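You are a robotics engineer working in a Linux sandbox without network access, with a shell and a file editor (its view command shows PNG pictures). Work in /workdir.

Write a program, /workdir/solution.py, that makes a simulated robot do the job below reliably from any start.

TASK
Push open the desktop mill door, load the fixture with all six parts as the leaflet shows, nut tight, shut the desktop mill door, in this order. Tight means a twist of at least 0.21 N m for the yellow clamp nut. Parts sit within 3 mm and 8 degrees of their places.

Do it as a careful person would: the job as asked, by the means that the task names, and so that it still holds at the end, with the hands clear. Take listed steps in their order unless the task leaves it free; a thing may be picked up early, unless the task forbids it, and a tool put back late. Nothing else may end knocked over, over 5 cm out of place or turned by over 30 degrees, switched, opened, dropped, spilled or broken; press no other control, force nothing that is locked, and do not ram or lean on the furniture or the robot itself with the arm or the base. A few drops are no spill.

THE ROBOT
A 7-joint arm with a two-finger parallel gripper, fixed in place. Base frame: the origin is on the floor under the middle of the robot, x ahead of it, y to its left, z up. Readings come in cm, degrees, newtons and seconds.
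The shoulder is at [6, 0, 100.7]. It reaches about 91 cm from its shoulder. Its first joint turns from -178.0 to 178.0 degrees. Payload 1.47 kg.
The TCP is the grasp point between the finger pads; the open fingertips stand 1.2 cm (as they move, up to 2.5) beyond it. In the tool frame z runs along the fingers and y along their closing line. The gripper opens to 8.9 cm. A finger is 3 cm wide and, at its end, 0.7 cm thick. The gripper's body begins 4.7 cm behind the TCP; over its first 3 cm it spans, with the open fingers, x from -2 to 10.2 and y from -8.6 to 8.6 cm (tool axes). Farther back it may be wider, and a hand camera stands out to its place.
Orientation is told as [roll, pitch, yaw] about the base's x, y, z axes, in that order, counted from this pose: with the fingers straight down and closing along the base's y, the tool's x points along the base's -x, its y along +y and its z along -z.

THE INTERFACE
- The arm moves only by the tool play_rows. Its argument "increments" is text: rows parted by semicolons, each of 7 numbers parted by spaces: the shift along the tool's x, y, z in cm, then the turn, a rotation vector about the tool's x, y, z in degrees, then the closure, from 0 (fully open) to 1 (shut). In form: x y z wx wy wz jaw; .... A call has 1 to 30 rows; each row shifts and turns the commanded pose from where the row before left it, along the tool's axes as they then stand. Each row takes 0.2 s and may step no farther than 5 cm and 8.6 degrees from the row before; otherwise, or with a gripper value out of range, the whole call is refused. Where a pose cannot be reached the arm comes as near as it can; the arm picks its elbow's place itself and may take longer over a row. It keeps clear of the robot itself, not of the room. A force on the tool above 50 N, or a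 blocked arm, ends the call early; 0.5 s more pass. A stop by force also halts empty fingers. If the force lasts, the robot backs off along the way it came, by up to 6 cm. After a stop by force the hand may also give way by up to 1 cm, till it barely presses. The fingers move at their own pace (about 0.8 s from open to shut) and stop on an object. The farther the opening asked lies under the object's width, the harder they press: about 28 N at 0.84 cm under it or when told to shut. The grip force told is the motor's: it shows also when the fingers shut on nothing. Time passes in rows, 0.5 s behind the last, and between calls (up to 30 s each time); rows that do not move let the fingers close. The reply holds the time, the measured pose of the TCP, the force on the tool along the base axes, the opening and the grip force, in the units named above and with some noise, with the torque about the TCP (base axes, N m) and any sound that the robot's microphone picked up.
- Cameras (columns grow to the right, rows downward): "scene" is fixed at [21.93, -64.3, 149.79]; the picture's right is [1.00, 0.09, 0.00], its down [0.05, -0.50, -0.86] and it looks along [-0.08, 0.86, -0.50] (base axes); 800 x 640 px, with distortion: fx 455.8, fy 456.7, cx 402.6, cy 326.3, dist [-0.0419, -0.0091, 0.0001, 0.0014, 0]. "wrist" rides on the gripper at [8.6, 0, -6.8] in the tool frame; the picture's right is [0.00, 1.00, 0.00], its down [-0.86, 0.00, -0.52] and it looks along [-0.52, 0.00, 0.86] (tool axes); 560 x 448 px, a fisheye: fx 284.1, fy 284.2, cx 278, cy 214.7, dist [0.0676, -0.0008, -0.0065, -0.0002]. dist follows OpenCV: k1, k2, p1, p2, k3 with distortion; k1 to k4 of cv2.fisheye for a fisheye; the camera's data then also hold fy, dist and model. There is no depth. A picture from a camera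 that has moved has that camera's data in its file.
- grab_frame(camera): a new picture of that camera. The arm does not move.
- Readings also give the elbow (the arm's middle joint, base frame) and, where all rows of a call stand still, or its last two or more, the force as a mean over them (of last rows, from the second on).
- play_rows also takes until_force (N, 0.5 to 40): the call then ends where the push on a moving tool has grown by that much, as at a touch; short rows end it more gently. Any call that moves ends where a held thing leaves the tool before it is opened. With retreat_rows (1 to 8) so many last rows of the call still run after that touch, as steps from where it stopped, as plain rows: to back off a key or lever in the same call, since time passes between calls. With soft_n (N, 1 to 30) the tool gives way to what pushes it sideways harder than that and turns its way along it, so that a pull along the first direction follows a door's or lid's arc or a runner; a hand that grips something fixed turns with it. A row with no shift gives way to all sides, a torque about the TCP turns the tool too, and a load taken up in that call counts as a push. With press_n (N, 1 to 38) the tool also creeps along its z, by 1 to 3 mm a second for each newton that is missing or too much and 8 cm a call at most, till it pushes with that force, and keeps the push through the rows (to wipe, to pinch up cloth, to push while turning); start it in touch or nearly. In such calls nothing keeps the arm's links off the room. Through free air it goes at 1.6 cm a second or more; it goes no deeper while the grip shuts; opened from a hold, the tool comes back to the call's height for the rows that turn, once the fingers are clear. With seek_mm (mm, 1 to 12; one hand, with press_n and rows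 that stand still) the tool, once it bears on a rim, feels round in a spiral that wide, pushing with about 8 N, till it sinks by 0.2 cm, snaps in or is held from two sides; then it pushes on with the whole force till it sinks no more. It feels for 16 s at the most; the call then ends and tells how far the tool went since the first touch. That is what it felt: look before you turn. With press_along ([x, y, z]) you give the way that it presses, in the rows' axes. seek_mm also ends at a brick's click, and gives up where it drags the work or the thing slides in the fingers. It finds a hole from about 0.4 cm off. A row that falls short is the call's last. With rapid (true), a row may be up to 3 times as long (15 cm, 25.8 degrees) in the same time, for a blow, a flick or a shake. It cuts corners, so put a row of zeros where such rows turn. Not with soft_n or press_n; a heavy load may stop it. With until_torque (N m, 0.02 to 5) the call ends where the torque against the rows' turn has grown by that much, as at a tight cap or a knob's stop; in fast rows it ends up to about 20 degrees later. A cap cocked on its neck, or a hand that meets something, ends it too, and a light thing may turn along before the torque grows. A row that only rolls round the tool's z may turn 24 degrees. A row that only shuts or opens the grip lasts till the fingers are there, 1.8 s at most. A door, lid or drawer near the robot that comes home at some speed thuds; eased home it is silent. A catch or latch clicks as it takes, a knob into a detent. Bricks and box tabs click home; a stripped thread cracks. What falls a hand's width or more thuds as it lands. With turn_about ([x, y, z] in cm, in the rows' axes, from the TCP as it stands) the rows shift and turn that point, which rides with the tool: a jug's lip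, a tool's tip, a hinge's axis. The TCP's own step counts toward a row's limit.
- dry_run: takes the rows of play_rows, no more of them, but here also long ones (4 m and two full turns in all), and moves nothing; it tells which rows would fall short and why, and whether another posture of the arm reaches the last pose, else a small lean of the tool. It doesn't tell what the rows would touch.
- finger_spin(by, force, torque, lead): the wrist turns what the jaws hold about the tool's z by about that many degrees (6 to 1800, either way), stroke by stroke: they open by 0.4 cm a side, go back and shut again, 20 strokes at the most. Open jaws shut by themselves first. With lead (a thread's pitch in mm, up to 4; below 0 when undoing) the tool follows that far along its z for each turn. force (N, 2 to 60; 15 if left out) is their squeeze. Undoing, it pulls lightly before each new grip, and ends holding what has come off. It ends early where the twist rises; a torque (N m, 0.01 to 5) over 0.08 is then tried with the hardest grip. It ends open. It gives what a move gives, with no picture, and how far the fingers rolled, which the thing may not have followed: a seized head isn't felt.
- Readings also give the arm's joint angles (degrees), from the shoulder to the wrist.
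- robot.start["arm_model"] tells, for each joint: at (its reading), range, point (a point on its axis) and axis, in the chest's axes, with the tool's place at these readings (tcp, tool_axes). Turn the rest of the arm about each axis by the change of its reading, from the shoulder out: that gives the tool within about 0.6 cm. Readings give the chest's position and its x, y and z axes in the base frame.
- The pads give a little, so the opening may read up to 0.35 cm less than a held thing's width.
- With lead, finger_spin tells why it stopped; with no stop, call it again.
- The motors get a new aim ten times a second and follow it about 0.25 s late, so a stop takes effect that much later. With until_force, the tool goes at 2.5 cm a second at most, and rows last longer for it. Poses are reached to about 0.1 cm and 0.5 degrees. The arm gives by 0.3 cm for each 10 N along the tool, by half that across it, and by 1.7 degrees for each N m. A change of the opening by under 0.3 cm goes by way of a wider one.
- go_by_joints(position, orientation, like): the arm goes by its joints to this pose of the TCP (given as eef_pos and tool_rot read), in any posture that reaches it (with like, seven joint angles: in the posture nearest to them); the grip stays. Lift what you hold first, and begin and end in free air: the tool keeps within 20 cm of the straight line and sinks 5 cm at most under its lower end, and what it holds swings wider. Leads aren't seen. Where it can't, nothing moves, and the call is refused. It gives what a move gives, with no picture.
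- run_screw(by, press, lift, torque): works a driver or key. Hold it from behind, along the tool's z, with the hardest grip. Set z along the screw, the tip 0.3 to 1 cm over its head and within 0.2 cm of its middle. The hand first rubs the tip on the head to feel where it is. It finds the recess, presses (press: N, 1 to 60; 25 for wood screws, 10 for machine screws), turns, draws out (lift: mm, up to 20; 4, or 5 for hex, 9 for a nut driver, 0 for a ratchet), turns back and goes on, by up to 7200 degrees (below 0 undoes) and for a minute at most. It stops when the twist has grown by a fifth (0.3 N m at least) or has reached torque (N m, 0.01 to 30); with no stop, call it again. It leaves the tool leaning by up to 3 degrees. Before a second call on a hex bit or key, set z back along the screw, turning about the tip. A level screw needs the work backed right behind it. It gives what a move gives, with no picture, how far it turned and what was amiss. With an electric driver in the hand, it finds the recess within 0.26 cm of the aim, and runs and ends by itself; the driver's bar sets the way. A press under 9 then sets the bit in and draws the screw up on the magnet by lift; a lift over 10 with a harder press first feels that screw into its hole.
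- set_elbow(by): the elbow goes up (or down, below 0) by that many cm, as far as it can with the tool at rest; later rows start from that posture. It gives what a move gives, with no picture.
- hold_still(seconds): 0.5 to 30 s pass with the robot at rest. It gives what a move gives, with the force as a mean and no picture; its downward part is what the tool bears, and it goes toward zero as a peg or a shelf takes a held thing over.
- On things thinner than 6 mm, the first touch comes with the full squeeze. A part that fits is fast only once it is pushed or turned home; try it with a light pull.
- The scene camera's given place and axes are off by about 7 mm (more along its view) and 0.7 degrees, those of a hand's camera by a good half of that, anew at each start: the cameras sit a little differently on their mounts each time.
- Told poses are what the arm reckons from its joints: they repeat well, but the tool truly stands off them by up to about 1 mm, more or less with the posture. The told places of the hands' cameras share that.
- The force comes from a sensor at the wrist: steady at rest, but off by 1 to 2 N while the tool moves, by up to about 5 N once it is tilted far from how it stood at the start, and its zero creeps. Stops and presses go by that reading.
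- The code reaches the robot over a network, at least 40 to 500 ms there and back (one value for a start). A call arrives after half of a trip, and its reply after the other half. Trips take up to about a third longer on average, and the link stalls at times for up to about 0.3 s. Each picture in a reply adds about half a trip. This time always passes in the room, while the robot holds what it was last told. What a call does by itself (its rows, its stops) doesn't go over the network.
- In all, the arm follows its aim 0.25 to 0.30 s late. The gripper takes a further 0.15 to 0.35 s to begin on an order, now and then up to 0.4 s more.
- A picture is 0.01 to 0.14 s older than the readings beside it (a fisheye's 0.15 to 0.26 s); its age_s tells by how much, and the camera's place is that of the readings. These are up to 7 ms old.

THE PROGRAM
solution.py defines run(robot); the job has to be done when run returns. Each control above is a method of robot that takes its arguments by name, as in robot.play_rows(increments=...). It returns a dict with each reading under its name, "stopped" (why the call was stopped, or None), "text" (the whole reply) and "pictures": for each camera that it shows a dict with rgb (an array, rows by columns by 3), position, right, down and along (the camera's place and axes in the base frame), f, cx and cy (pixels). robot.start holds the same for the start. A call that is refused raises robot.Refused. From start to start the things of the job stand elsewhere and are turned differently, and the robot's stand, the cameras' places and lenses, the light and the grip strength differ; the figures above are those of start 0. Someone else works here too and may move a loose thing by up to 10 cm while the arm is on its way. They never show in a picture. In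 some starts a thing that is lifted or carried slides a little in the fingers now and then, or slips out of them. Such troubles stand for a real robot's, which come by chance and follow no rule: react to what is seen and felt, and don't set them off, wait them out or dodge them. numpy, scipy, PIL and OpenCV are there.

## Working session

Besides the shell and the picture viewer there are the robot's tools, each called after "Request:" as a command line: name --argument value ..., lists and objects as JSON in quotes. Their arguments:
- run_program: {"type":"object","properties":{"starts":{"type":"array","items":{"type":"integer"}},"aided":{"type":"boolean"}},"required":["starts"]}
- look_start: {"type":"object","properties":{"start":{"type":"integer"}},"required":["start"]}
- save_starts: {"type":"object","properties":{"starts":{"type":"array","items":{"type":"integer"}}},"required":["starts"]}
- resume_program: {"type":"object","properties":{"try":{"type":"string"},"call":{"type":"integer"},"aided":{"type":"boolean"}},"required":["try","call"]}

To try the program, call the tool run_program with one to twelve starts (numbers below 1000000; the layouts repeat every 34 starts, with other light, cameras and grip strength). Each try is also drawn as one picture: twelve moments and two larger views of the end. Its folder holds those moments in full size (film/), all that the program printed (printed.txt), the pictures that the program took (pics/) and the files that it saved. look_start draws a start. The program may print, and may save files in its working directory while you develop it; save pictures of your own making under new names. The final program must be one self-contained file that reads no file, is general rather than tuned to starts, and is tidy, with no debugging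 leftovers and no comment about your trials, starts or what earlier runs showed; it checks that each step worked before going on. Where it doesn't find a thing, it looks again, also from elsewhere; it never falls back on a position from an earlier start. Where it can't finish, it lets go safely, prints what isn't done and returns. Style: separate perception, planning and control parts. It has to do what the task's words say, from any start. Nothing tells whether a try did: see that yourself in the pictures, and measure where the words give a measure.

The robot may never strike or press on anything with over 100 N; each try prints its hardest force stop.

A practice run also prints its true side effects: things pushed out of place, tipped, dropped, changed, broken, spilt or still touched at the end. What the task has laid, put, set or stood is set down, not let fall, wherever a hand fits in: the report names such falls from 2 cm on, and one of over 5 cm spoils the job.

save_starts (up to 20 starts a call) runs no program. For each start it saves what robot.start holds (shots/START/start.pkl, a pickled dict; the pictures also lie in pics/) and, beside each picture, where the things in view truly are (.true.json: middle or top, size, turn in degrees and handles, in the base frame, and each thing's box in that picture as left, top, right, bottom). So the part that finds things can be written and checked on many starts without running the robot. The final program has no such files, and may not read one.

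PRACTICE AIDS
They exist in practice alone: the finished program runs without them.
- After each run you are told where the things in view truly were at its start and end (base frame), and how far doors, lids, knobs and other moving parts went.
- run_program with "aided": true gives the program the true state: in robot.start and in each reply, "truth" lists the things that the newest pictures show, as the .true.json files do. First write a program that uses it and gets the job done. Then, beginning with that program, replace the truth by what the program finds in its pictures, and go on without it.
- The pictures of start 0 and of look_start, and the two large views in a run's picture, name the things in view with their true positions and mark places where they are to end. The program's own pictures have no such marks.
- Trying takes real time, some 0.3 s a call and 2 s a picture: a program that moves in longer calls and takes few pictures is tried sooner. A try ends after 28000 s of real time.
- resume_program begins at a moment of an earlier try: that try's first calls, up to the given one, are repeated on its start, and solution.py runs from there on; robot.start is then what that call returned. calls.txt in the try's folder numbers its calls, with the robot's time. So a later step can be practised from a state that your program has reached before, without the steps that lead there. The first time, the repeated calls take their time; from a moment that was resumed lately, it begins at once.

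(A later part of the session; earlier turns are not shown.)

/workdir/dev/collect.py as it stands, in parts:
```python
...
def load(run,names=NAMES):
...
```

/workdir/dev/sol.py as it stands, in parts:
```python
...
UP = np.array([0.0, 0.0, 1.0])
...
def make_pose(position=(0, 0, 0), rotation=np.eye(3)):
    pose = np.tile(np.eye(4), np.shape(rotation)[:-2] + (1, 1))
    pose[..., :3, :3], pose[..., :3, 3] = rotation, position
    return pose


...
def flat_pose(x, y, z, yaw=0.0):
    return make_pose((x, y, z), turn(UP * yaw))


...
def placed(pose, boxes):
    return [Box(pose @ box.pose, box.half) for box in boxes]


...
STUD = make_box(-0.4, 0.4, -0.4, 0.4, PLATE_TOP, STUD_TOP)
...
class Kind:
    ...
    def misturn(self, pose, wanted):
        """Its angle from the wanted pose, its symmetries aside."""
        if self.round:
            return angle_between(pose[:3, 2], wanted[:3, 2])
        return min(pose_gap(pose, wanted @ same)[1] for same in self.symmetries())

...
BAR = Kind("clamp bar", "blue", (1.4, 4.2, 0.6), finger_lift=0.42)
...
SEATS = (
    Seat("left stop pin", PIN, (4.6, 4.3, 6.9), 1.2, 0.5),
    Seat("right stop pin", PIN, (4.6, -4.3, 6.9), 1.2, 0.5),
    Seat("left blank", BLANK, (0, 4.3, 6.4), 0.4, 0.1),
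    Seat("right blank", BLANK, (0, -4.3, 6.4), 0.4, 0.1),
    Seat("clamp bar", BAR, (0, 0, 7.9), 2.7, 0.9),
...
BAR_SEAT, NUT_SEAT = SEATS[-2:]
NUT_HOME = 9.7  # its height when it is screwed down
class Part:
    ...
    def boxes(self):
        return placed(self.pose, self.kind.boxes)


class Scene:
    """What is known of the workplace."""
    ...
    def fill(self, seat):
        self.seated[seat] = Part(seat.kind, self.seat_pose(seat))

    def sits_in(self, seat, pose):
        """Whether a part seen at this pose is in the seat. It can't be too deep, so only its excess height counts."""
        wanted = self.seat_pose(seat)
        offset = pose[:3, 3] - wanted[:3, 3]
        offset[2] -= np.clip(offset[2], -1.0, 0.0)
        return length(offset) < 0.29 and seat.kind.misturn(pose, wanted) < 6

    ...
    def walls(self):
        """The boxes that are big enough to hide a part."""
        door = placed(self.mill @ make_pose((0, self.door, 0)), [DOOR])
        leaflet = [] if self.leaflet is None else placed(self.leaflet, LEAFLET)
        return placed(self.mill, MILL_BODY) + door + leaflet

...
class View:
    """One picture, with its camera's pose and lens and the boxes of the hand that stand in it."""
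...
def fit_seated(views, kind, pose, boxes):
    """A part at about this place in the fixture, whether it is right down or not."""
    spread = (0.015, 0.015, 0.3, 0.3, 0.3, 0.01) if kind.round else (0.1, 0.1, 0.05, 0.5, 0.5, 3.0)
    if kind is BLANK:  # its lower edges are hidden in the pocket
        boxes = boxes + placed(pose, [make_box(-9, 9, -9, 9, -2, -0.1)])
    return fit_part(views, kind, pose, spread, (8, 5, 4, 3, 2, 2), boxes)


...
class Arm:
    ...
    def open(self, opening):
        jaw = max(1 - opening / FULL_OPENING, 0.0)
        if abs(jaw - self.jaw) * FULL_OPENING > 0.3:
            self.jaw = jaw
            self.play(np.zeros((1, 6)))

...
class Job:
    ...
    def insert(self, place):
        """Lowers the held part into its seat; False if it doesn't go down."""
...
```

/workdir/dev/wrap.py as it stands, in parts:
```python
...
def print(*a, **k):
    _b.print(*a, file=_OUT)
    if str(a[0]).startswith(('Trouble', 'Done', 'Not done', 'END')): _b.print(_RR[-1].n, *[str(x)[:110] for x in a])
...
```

Request:
run_program --starts '[224,225,226,227,228,229,230,231,232,233]'

```text
start 224: the program ran to its end; ended at 729 s after 264 calls; force stops 0; side effects: none; picture: runs/024_start224/film.png
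truly, at the start (base frame, cm): desktop mill door middle [34.4, 47.9, 91.0], slid to 0.0 (shut 0.0, open 31.0); red stop pin middle [31.6, 30.8, 75.6], turned 10.0 degrees; red stop pin middle [37.1, 21.5, 75.6], turned 124.0 degrees; brass blank middle [63.4, 5.8, 74.9], turned -90.0 degrees; brass blank middle [58.4, 35.8, 74.9], turned 21.0 degrees; blue clamp bar middle [69.2, 21.9, 74.6], turned 160.0 degrees; yellow clamp nut middle [54.4, 28.0, 74.9], turned 49.0 degrees
truly, at the end (base frame, cm): desktop mill door middle [34.4, 47.9, 91.0], slid to -0.0 (shut 0.0, open 31.0); red stop pin middle [36.5, 56.6, 80.3], turned 20.0 degrees; red stop pin middle [42.5, 50.5, 80.3], turned 149.0 degrees; brass blank middle [33.2, 53.4, 80.4], turned -45.0 degrees; brass blank middle [39.2, 47.3, 80.4], turned 135.0 degrees; blue clamp bar middle [36.2, 50.3, 81.9], turned 135.0 degrees; yellow clamp nut middle [36.2, 50.3, 83.4], turned 123.0 degrees
truly, parts that move: desktop mill door slides from 0 (shut) to 310 (open) mm: 0 at the start, 0 to 310 on the way, -0 at the end
Done: the fixture is loaded, the nut is tight and the door is shut.

start 225: the program ran to its end; ended at 710 s after 256 calls; force stops 0; side effects: none; picture: runs/024_start225/film.png
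truly, at the start (base frame, cm): desktop mill door middle [63.2, 34.5, 91.0], slid to 0.0 (shut 0.0, open 31.0); red stop pin middle [51.3, 17.7, 75.6], turned -28.0 degrees; red stop pin middle [58.5, 13.2, 75.6], turned -45.0 degrees; brass blank middle [64.3, 7.0, 74.9], turned -161.0 degrees; brass blank middle [58.3, -3.8, 74.9], turned 60.0 degrees; blue clamp bar middle [68.2, -10.1, 74.6], turned 33.0 degrees; yellow clamp nut middle [80.0, 2.1, 74.9], turned 7.0 degrees; stop pin holder middle [53.0, 7.5, 74.8], turned -90.0 degrees
truly, at the end (base frame, cm): desktop mill door middle [63.2, 34.5, 91.0], slid to -0.0 (shut 0.0, open 31.0); red stop pin middle [70.8, 30.7, 80.3], turned -13.0 degrees; red stop pin middle [70.8, 39.3, 80.3], turned -177.0 degrees; brass blank middle [66.1, 30.8, 80.4], turned -90.0 degrees; brass blank middle [66.2, 39.3, 80.4], turned 90.0 degrees; blue clamp bar middle [66.2, 35.0, 81.9], turned 90.0 degrees; yellow clamp nut middle [66.2, 35.0, 83.4], turned -16.0 degrees; stop pin holder middle [53.0, 7.5, 74.8], turned -90.0 degrees
truly, parts that move: desktop mill door slides from 0 (shut) to 310 (open) mm: 0 at the start, 0 to 310 on the way, -0 at the end
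Done: the fixture is loaded, the nut is tight and the door is shut.

start 226: the program ran to its end; ended at 722 s after 274 calls; force stops 0; side effects: none; picture: runs/024_start226/film.png
truly, at the start (base frame, cm): desktop mill door middle [69.2, -20.3, 91.0], slid to 0.0 (shut 0.0, open 31.0); red stop pin middle [28.8, -40.1, 75.6], turned 179.0 degrees; red stop pin middle [34.8, -37.5, 75.6], turned -135.0 degrees; brass blank middle [44.0, -43.1, 74.9], turned -92.0 degrees; brass blank middle [34.1, -45.2, 74.9], turned -39.0 degrees; blue clamp bar middle [54.9, -40.7, 74.6], turned 155.0 degrees; yellow clamp nut middle [62.6, -55.1, 74.9], turned -169.0 degrees
truly, at the end (base frame, cm): desktop mill door middle [69.2, -20.3, 91.0], slid to -0.0 (shut 0.0, open 31.0); red stop pin middle [77.9, -22.3, 80.3], turned 91.0 degrees; red stop pin middle [71.8, -28.3, 80.3], turned -84.0 degrees; brass blank middle [68.5, -25.1, 80.4], turned -135.0 degrees; brass blank middle [74.6, -19.0, 80.4], turned 46.0 degrees; blue clamp bar middle [71.5, -22.1, 81.9], turned -135.0 degrees; yellow clamp nut middle [71.6, -22.0, 83.4], turned 83.0 degrees; stop pin holder middle [42.8, -32.2, 74.8], turned -135.0 degrees
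truly, parts that move: desktop mill door slides from 0 (shut) to 310 (open) mm: 0 at the start, 0 to 310 on the way, -0 at the end
Trouble: the clamp nut is not where it was
Done: the fixture is loaded, the nut is tight and the door is shut.

start 227: the program ran to its end; ended at 734 s after 256 calls; force stops 0; side effects: none; picture: runs/024_start227/film.png
truly, at the start (base frame, cm): desktop mill door middle [58.2, 39.5, 91.0], slid to 0.0 (shut 0.0, open 31.0); red stop pin middle [54.4, 12.0, 75.6], turned 116.0 degrees; red stop pin middle [42.5, 11.0, 75.6], turned -57.0 degrees; brass blank middle [67.3, 7.8, 74.9], turned -153.0 degrees; brass blank middle [44.3, 23.2, 74.9], turned 95.0 degrees; blue clamp bar middle [62.7, 17.1, 74.6], turned 167.0 degrees; yellow clamp nut middle [50.8, 2.8, 74.9], turned 48.0 degrees; stop pin holder middle [48.0, 12.5, 74.8], turned -90.0 degrees
truly, at the end (base frame, cm): desktop mill door middle [58.2, 39.5, 91.0], slid to -0.0 (shut 0.0, open 31.0); red stop pin middle [65.8, 44.3, 80.3], turned 11.0 degrees; red stop pin middle [65.8, 35.7, 80.3], turned -54.0 degrees; brass blank middle [61.2, 44.3, 80.4], turned -90.0 degrees; brass blank middle [61.2, 35.7, 80.4], turned 89.0 degrees; blue clamp bar middle [61.1, 40.0, 81.9], turned 90.0 degrees; yellow clamp nut middle [61.2, 40.0, 83.4], turned 30.0 degrees; stop pin holder middle [48.0, 12.5, 74.8], turned -90.0 degrees
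truly, parts that move: desktop mill door slides from 0 (shut) to 310 (open) mm: 0 at the start, 0 to 310 on the way, -0 at the end
Done: the fixture is loaded, the nut is tight and the door is shut.

start 228: the program ran to its end; ended at 686 s after 260 calls; force stops 0; side effects: none; picture: runs/024_start228/film.png
truly, at the start (base frame, cm): desktop mill door middle [43.2, 54.5, 91.0], slid to 0.0 (shut 0.0, open 31.0); red stop pin middle [39.5, 18.5, 75.6], turned -88.0 degrees; red stop pin middle [57.4, 19.4, 75.6], turned 68.0 degrees; brass blank middle [48.2, 29.3, 74.9], turned -153.0 degrees; brass blank middle [49.5, 7.0, 74.9], turned -104.0 degrees; blue clamp bar middle [38.1, 3.1, 74.6], turned 54.0 degrees; yellow clamp nut middle [29.9, 37.6, 74.9], turned -100.0 degrees; stop pin holder middle [33.0, 27.5, 74.8], turned -90.0 degrees; leaflet middle [71.9, 8.2, 87.3], turned -87.0 degrees
truly, at the end (base frame, cm): desktop mill door middle [43.2, 54.5, 91.0], slid to -0.0 (shut 0.0, open 31.0); red stop pin middle [50.8, 59.3, 80.3], turned 170.0 degrees; red stop pin middle [50.8, 50.7, 80.3], turned 69.0 degrees; brass blank middle [46.2, 50.7, 80.4], turned 90.0 degrees; brass blank middle [46.1, 59.3, 80.4], turned 90.0 degrees; blue clamp bar middle [46.2, 55.1, 81.9], turned 90.0 degrees; yellow clamp nut middle [46.2, 55.0, 83.4], turned -153.0 degrees; stop pin holder middle [33.0, 27.5, 74.8], turned -90.0 degrees
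truly, parts that move: desktop mill door slides from 0 (shut) to 310 (open) mm: 0 at the start, 0 to 310 on the way, -0 at the end
Done: the fixture is loaded, the nut is tight and the door is shut.

start 229: the program ran to its end; ended at 1164 s after 489 calls; force stops 0; side effects: none; picture: runs/024_start229/film.png
truly, at the start (base frame, cm): desktop mill door middle [38.2, 54.5, 91.0], slid to 0.0 (shut 0.0, open 31.0); red stop pin middle [46.1, 27.4, 75.6], turned 22.0 degrees; red stop pin middle [43.7, 15.6, 75.6], turned 178.0 degrees; brass blank middle [41.1, 32.9, 74.9], turned -106.0 degrees; brass blank middle [34.8, 4.5, 74.9], turned 96.0 degrees; blue clamp bar middle [52.7, 17.2, 74.6], turned 172.0 degrees; yellow clamp nut middle [49.3, 32.2, 74.9], turned 101.0 degrees; leaflet middle [72.8, 10.6, 87.3], turned -96.0 degrees; stop pin holder middle [28.0, 27.5, 74.8], turned -90.0 degrees
truly, at the end (base frame, cm): desktop mill door middle [38.2, 54.5, 91.0], slid to -0.0 (shut 0.0, open 31.0); red stop pin middle [45.8, 59.3, 80.3], turned 33.0 degrees; red stop pin middle [45.8, 50.7, 80.3], turned 168.0 degrees; brass blank middle [41.2, 50.7, 80.4], turned -90.0 degrees; brass blank middle [41.3, 59.3, 80.4], turned 90.0 degrees; blue clamp bar middle [41.2, 54.9, 81.9], turned -90.0 degrees; yellow clamp nut middle [41.2, 55.0, 83.4], turned -38.0 degrees; stop pin holder middle [28.0, 27.5, 74.8], turned -90.0 degrees
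truly, parts that move: desktop mill door slides from 0 (shut) to 310 (open) mm: 0 at the start, 0 to 310 on the way, -0 at the end
Trouble: the stop pin has left the fingers
Trouble: the brass blank has left the fingers
Trouble: the left blank could not be put in
Trouble: the brass blank has left the fingers
Trouble: the brass blank has left the fingers
Trouble: the brass blank is not where it was
Done: the fixture is loaded, the nut is tight and the door is shut.

start 230: the program ran to its end; ended at 655 s after 251 calls; force stops 0; side effects: none; picture: runs/024_start230/film.png
truly, at the start (base frame, cm): desktop mill door middle [43.2, 39.5, 91.0], slid to 0.0 (shut 0.0, open 31.0); red stop pin middle [51.7, 16.9, 75.6], turned 36.0 degrees; red stop pin middle [28.8, 18.7, 75.6], turned -65.0 degrees; brass blank middle [28.9, 24.7, 74.9], turned 97.0 degrees; brass blank middle [41.7, 11.2, 74.9], turned 96.0 degrees; blue clamp bar middle [59.2, 8.6, 74.6], turned 63.0 degrees; yellow clamp nut middle [51.3, 3.5, 74.9], turned -29.0 degrees; stop pin holder middle [33.0, 12.5, 74.8], turned -90.0 degrees
truly, at the end (base frame, cm): desktop mill door middle [43.2, 39.5, 91.0], slid to -0.0 (shut 0.0, open 31.0); red stop pin middle [50.8, 35.7, 80.3], turned -103.0 degrees; red stop pin middle [50.8, 44.3, 80.3], turned -69.0 degrees; brass blank middle [46.2, 35.7, 80.4], turned 90.0 degrees; brass blank middle [46.2, 44.3, 80.4], turned -90.0 degrees; blue clamp bar middle [46.1, 40.0, 81.9], turned 90.0 degrees; yellow clamp nut middle [46.2, 40.0, 83.4], turned -42.0 degrees
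truly, parts that move: desktop mill door slides from 0 (shut) to 310 (open) mm: 0 at the start, 0 to 310 on the way, -0 at the end
Done: the fixture is loaded, the nut is tight and the door is shut.

start 231: the program ran to its end; ended at 811 s after 308 calls; force stops 0; side effects: none; picture: runs/024_start231/film.png
truly, at the start (base frame, cm): desktop mill door middle [58.2, 29.5, 91.0], slid to 0.0 (shut 0.0, open 31.0); red stop pin middle [59.3, -6.1, 75.6], turned 79.0 degrees; red stop pin middle [55.1, 7.9, 75.6], turned -127.0 degrees; brass blank middle [54.6, -12.4, 74.9], turned -125.0 degrees; brass blank middle [44.1, -13.9, 74.9], turned 178.0 degrees; blue clamp bar middle [64.1, 2.5, 74.6], turned 12.0 degrees; yellow clamp nut middle [43.8, 14.1, 74.9], turned -141.0 degrees; stop pin holder middle [48.0, 2.5, 74.8], turned -90.0 degrees
truly, at the end (base frame, cm): desktop mill door middle [58.2, 29.5, 91.0], slid to -0.0 (shut 0.0, open 31.0); red stop pin middle [65.8, 34.3, 80.3], turned 108.0 degrees; red stop pin middle [65.8, 25.7, 80.3], turned 106.0 degrees; brass blank middle [61.2, 25.7, 80.4], turned -90.0 degrees; brass blank middle [61.2, 34.3, 80.4], turned -90.0 degrees; blue clamp bar middle [61.2, 30.1, 81.9], turned 90.0 degrees; yellow clamp nut middle [61.2, 30.0, 83.4], turned 179.0 degrees
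truly, parts that move: desktop mill door slides from 0 (shut) to 310 (open) mm: 0 at the start, 0 to 310 on the way, -0 at the end
Trouble: the fingers did not get the brass blank
Done: the fixture is loaded, the nut is tight and the door is shut.

start 232: the program ran to its end; ended at 802 s after 263 calls; force stops 0; side effects: none; picture: runs/024_start232/film.png
truly, at the start (base frame, cm): desktop mill door middle [20.3, 55.0, 91.0], slid to 0.0 (shut 0.0, open 31.0); red stop pin middle [45.2, 40.7, 75.6], turned 167.0 degrees; red stop pin middle [25.3, 28.8, 75.6], turned 109.0 degrees; brass blank middle [50.6, 30.4, 74.9], turned 32.0 degrees; brass blank middle [57.8, 22.4, 74.9], turned -29.0 degrees; blue clamp bar middle [41.0, 44.6, 74.6], turned -111.0 degrees; yellow clamp nut middle [41.4, 29.3, 74.9], turned 99.0 degrees; stop pin holder middle [32.2, 28.6, 74.8], turned -45.0 degrees
truly, at the end (base frame, cm): desktop mill door middle [20.3, 55.0, 91.0], slid to -0.0 (shut 0.0, open 31.0); red stop pin middle [28.4, 57.6, 80.3], turned -178.0 degrees; red stop pin middle [22.3, 63.7, 80.3], turned 122.0 degrees; brass blank middle [19.1, 60.5, 80.4], turned 135.0 degrees; brass blank middle [25.1, 54.4, 80.4], turned -45.0 degrees; blue clamp bar middle [22.1, 57.3, 81.9], turned 130.0 degrees; yellow clamp nut middle [22.1, 57.4, 83.4], turned 94.0 degrees
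truly, parts that move: desktop mill door slides from 0 (shut) to 310 (open) mm: 0 at the start, 0 to 310 on the way, -0 at the end
Done: the fixture is loaded, the nut is tight and the door is shut.

start 233: the program ran to its end; ended at 731 s after 287 calls; force stops 0; side effects: none; picture: runs/024_start233/film.png
truly, at the start (base frame, cm): desktop mill door middle [48.2, 39.5, 91.0], slid to 0.0 (shut 0.0, open 31.0); red stop pin middle [39.1, 4.0, 75.6], turned -100.0 degrees; red stop pin middle [33.5, 15.9, 75.6], turned -34.0 degrees; brass blank middle [58.5, 15.3, 74.9], turned 119.0 degrees; brass blank middle [46.3, 12.9, 74.9], turned -170.0 degrees; blue clamp bar middle [46.2, -10.9, 74.6], turned 24.0 degrees; yellow clamp nut middle [56.5, 5.4, 74.9], turned -59.0 degrees; stop pin holder middle [38.0, 12.5, 74.8], turned -90.0 degrees
truly, at the end (base frame, cm): desktop mill door middle [48.2, 39.5, 91.0], slid to -0.0 (shut 0.0, open 31.0); red stop pin middle [55.8, 35.7, 80.3], turned -73.0 degrees; red stop pin middle [55.8, 44.3, 80.3], turned -31.0 degrees; brass blank middle [51.3, 35.7, 80.4], turned 90.0 degrees; brass blank middle [51.2, 44.3, 80.4], turned 90.0 degrees; blue clamp bar middle [51.2, 40.1, 81.9], turned 90.0 degrees; yellow clamp nut middle [51.2, 40.0, 83.4], turned -77.0 degrees
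truly, parts that move: desktop mill door slides from 0 (shut) to 310 (open) mm: 0 at the start, 0 to 310 on the way, -0 at the end
Trouble: the brass blank has left the fingers
Done: the fixture is loaded, the nut is tight and the door is shut.
```

```bash
cd /workdir && python - <<'E'
import glob,cv2,numpy as np
fs=sorted(glob.glob('/workdir/runs/024_start232/pics/*_wrist.png'))[-10:-2]
ims=[]
for f in fs:
    im=cv2.resize(cv2.imread(f)[40:360,100:460],(405,360),interpolation=cv2.INTER_CUBIC)
    cv2.putText(im,f.split('/')[-1][:3],(4,16),0,0.55,(0,255,0),2); ims.append(im)
cv2.imwrite('dev/sheet_232.png',np.vstack([np.hstack(ims[i:i+4]) for i in (0,4)]))
fs=sorted(glob.glob('/workdir/runs/024_start229/pics/*_wrist.png'))[12:]
ims=[]
for f in fs:
    im=cv2.resize(cv2.imread(f),(210,168),interpolation=cv2.INTER_AREA)
    cv2.putText(im,f.split('/')[-1][:3],(4,16),0,0.55,(0,255,0),2); ims.append(im)
while len(ims)%9: ims.append(ims[0]*0)
cv2.imwrite('dev/sheet_229.png',np.vstack([np.hstack(ims[i:i+9]) for i in range(0,len(ims),9)]))
E
cat runs/02[234]_start2*/printed.txt | sort | uniq -c; grep -l "left the fingers" runs/02[234]_start2*/printed.txt; grep -l Trouble runs/02[234]_start2*/printed.txt | wc -l
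```

```text
     34 Done: the fixture is loaded, the nut is tight and the door is shut.
      5 Trouble: the brass blank has left the fingers
      3 Trouble: the brass blank is not where it was
      1 Trouble: the clamp bar has left the fingers
      2 Trouble: the clamp nut is not where it was
      3 Trouble: the fingers did not get the brass blank
      1 Trouble: the fingers did not get the clamp bar
      2 Trouble: the fingers met something on their way down
      1 Trouble: the left blank could not be put in
      2 Trouble: the stop pin has left the fingers
runs/023_start216/printed.txt
runs/023_start220/printed.txt
runs/023_start223/printed.txt
runs/024_start229/printed.txt
runs/024_start233/printed.txt
14
```

View /workdir/dev/sheet_232.png

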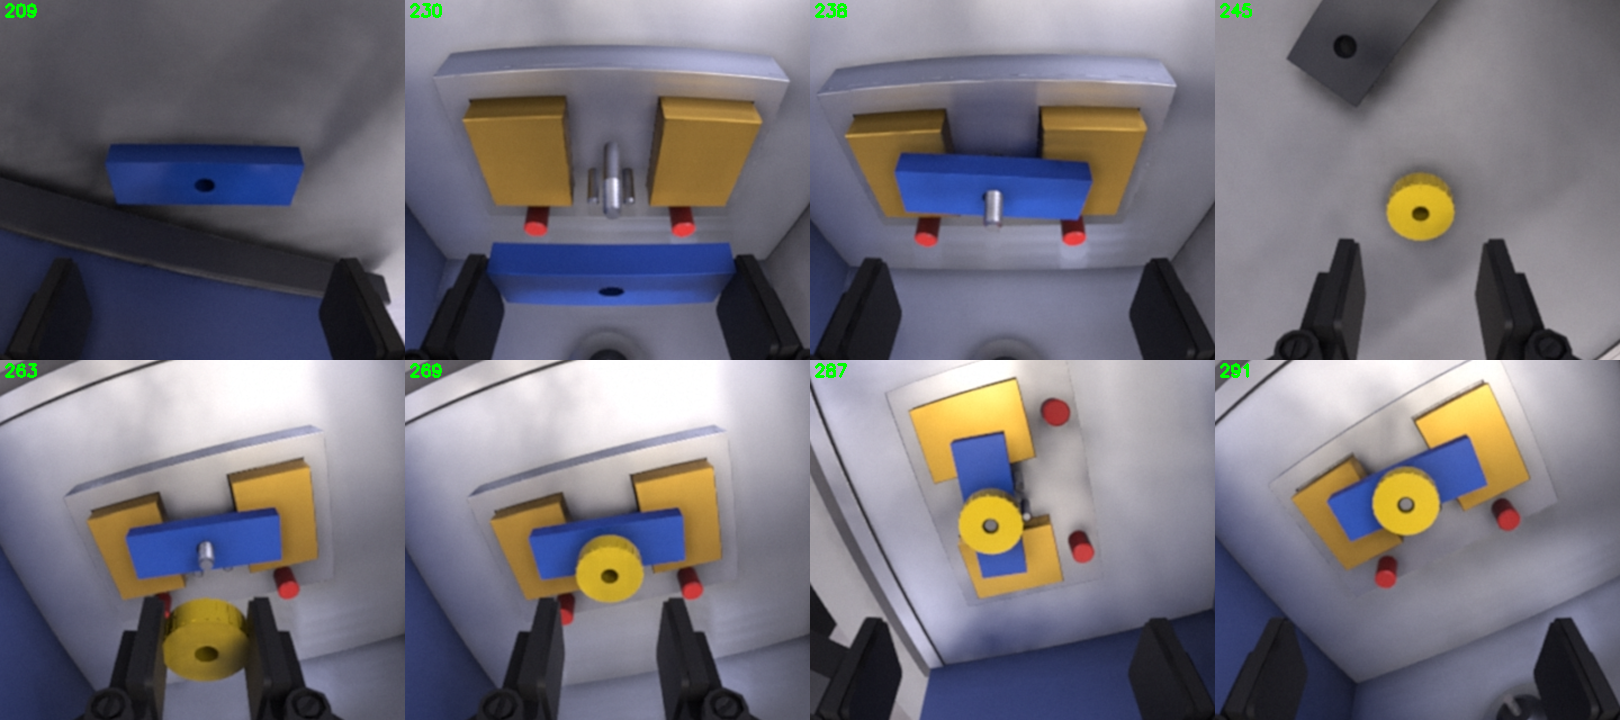

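View /workdir/dev/sheet_229.png

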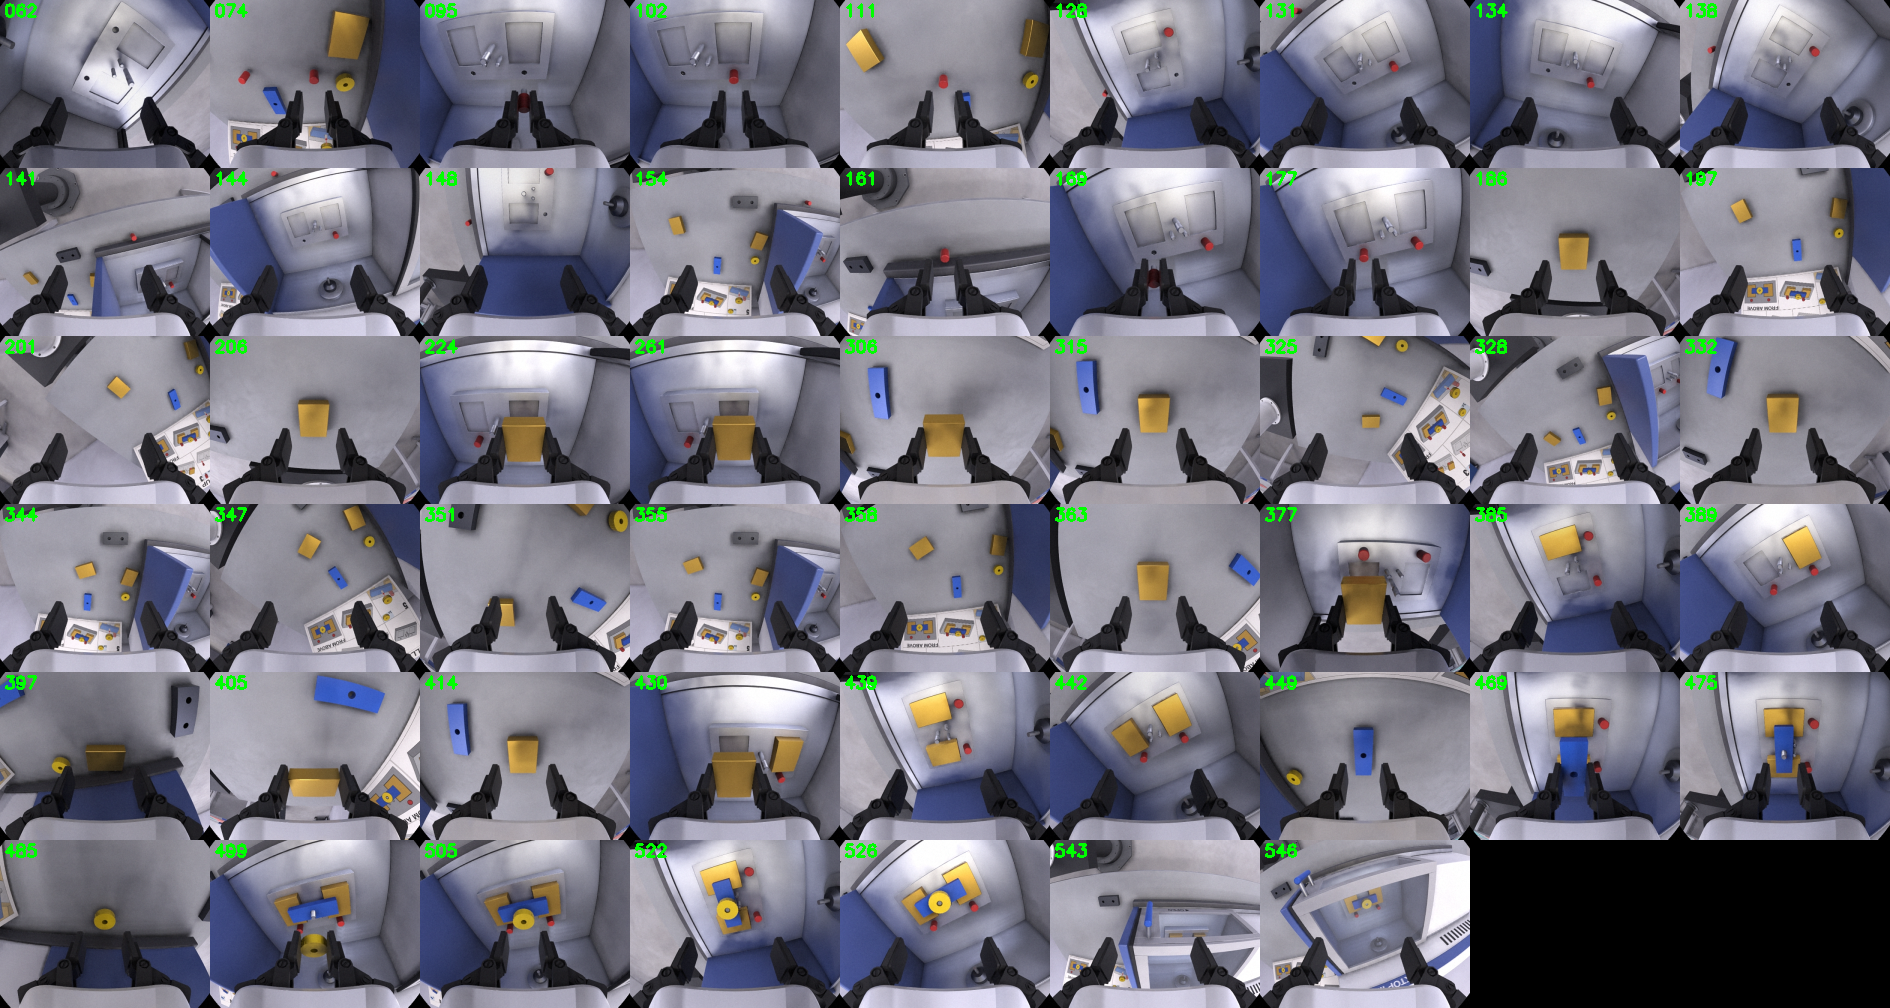

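```bash
cd /workdir && export OMP_NUM_THREADS=1 OPENBLAS_NUM_THREADS=1 && cat runs/024_start232/pics/287_wrist.json | head -c 600; echo; python - <<'E'
import json,numpy as np,sys
from PIL import Image
sys.dont_write_bytecode=True
sys.path.insert(0,'dev')
from sol import *
def pic(n):
    p=json.load(open(f'runs/024_start232/pics/{n}_wrist.json'))
    p=p.get('camera',p) if isinstance(p.get('camera'),dict) else p
    p['rgb']=np.array(Image.open(f'runs/024_start232/pics/{n}_wrist.png').convert('RGB')); return View(p)
for names in (('238',),('287','291')):
    views=[pic(n) for n in names]
    for extra in (0,2,4):   # turning the wanted pose away stands in for a more skewed bar
        sc=Scene(); sc.mill=flat_pose(22.07,57.42,74,45+extra)
        for s in SEATS[:5 if len(names)==1 else 6]: sc.fill(s)
        if NUT_SEAT in sc.seated: sc.seated[NUT_SEAT].pose=sc.mill@make_pose(UP*NUT_HOME)
        part=sc.seated[BAR_SEAT]
        others=[b for o in sc.seated.values() if o is not part for b in o.boxes()]
        sc.door=31
        f=fit_seated(views,BAR,part.pose,others+sc.walls()+placed(sc.mill,[STUD]))
        print(names,'true skew ~',5+extra,'measured',round(BAR.misturn(f.pose,part.pose),1),'q',round(f.quality,2),'accepted',f.quality>0.6 and sc.sits_in(BAR_SEAT,f.pose))
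E
cmp solution.py dev/solution_final_v1.py && cmp solution.py runs/024_start233/solution.py && echo "solution.py unchanged"
```

```text
{"position": [19.63, 64.0, 98.87], "right": [0.8653, 0.5013, 0.0006], "down": [0.4292, -0.7416, 0.5156], "along": [0.2589, -0.446, -0.8568], "f": 284.1, "cx": 278.0, "cy": 214.7, "fy": 284.2, "dist": [0.0676, -0.0008, -0.0065, -0.0002], "model": "fisheye", "age_s": 0.217}
('238',) true skew ~ 5 measured 5.6 q 0.98 accepted True
('238',) true skew ~ 7 measured 7.5 q 0.98 accepted False
('238',) true skew ~ 9 measured 9.5 q 0.98 accepted False
('287', '291') true skew ~ 5 measured 6.0 q 0.81 accepted False
('287', '291') true skew ~ 7 measured 8.0 q 0.8 accepted False
('287', '291') true skew ~ 9 measured 10.0 q 0.8 accepted False
solution.py unchanged
```

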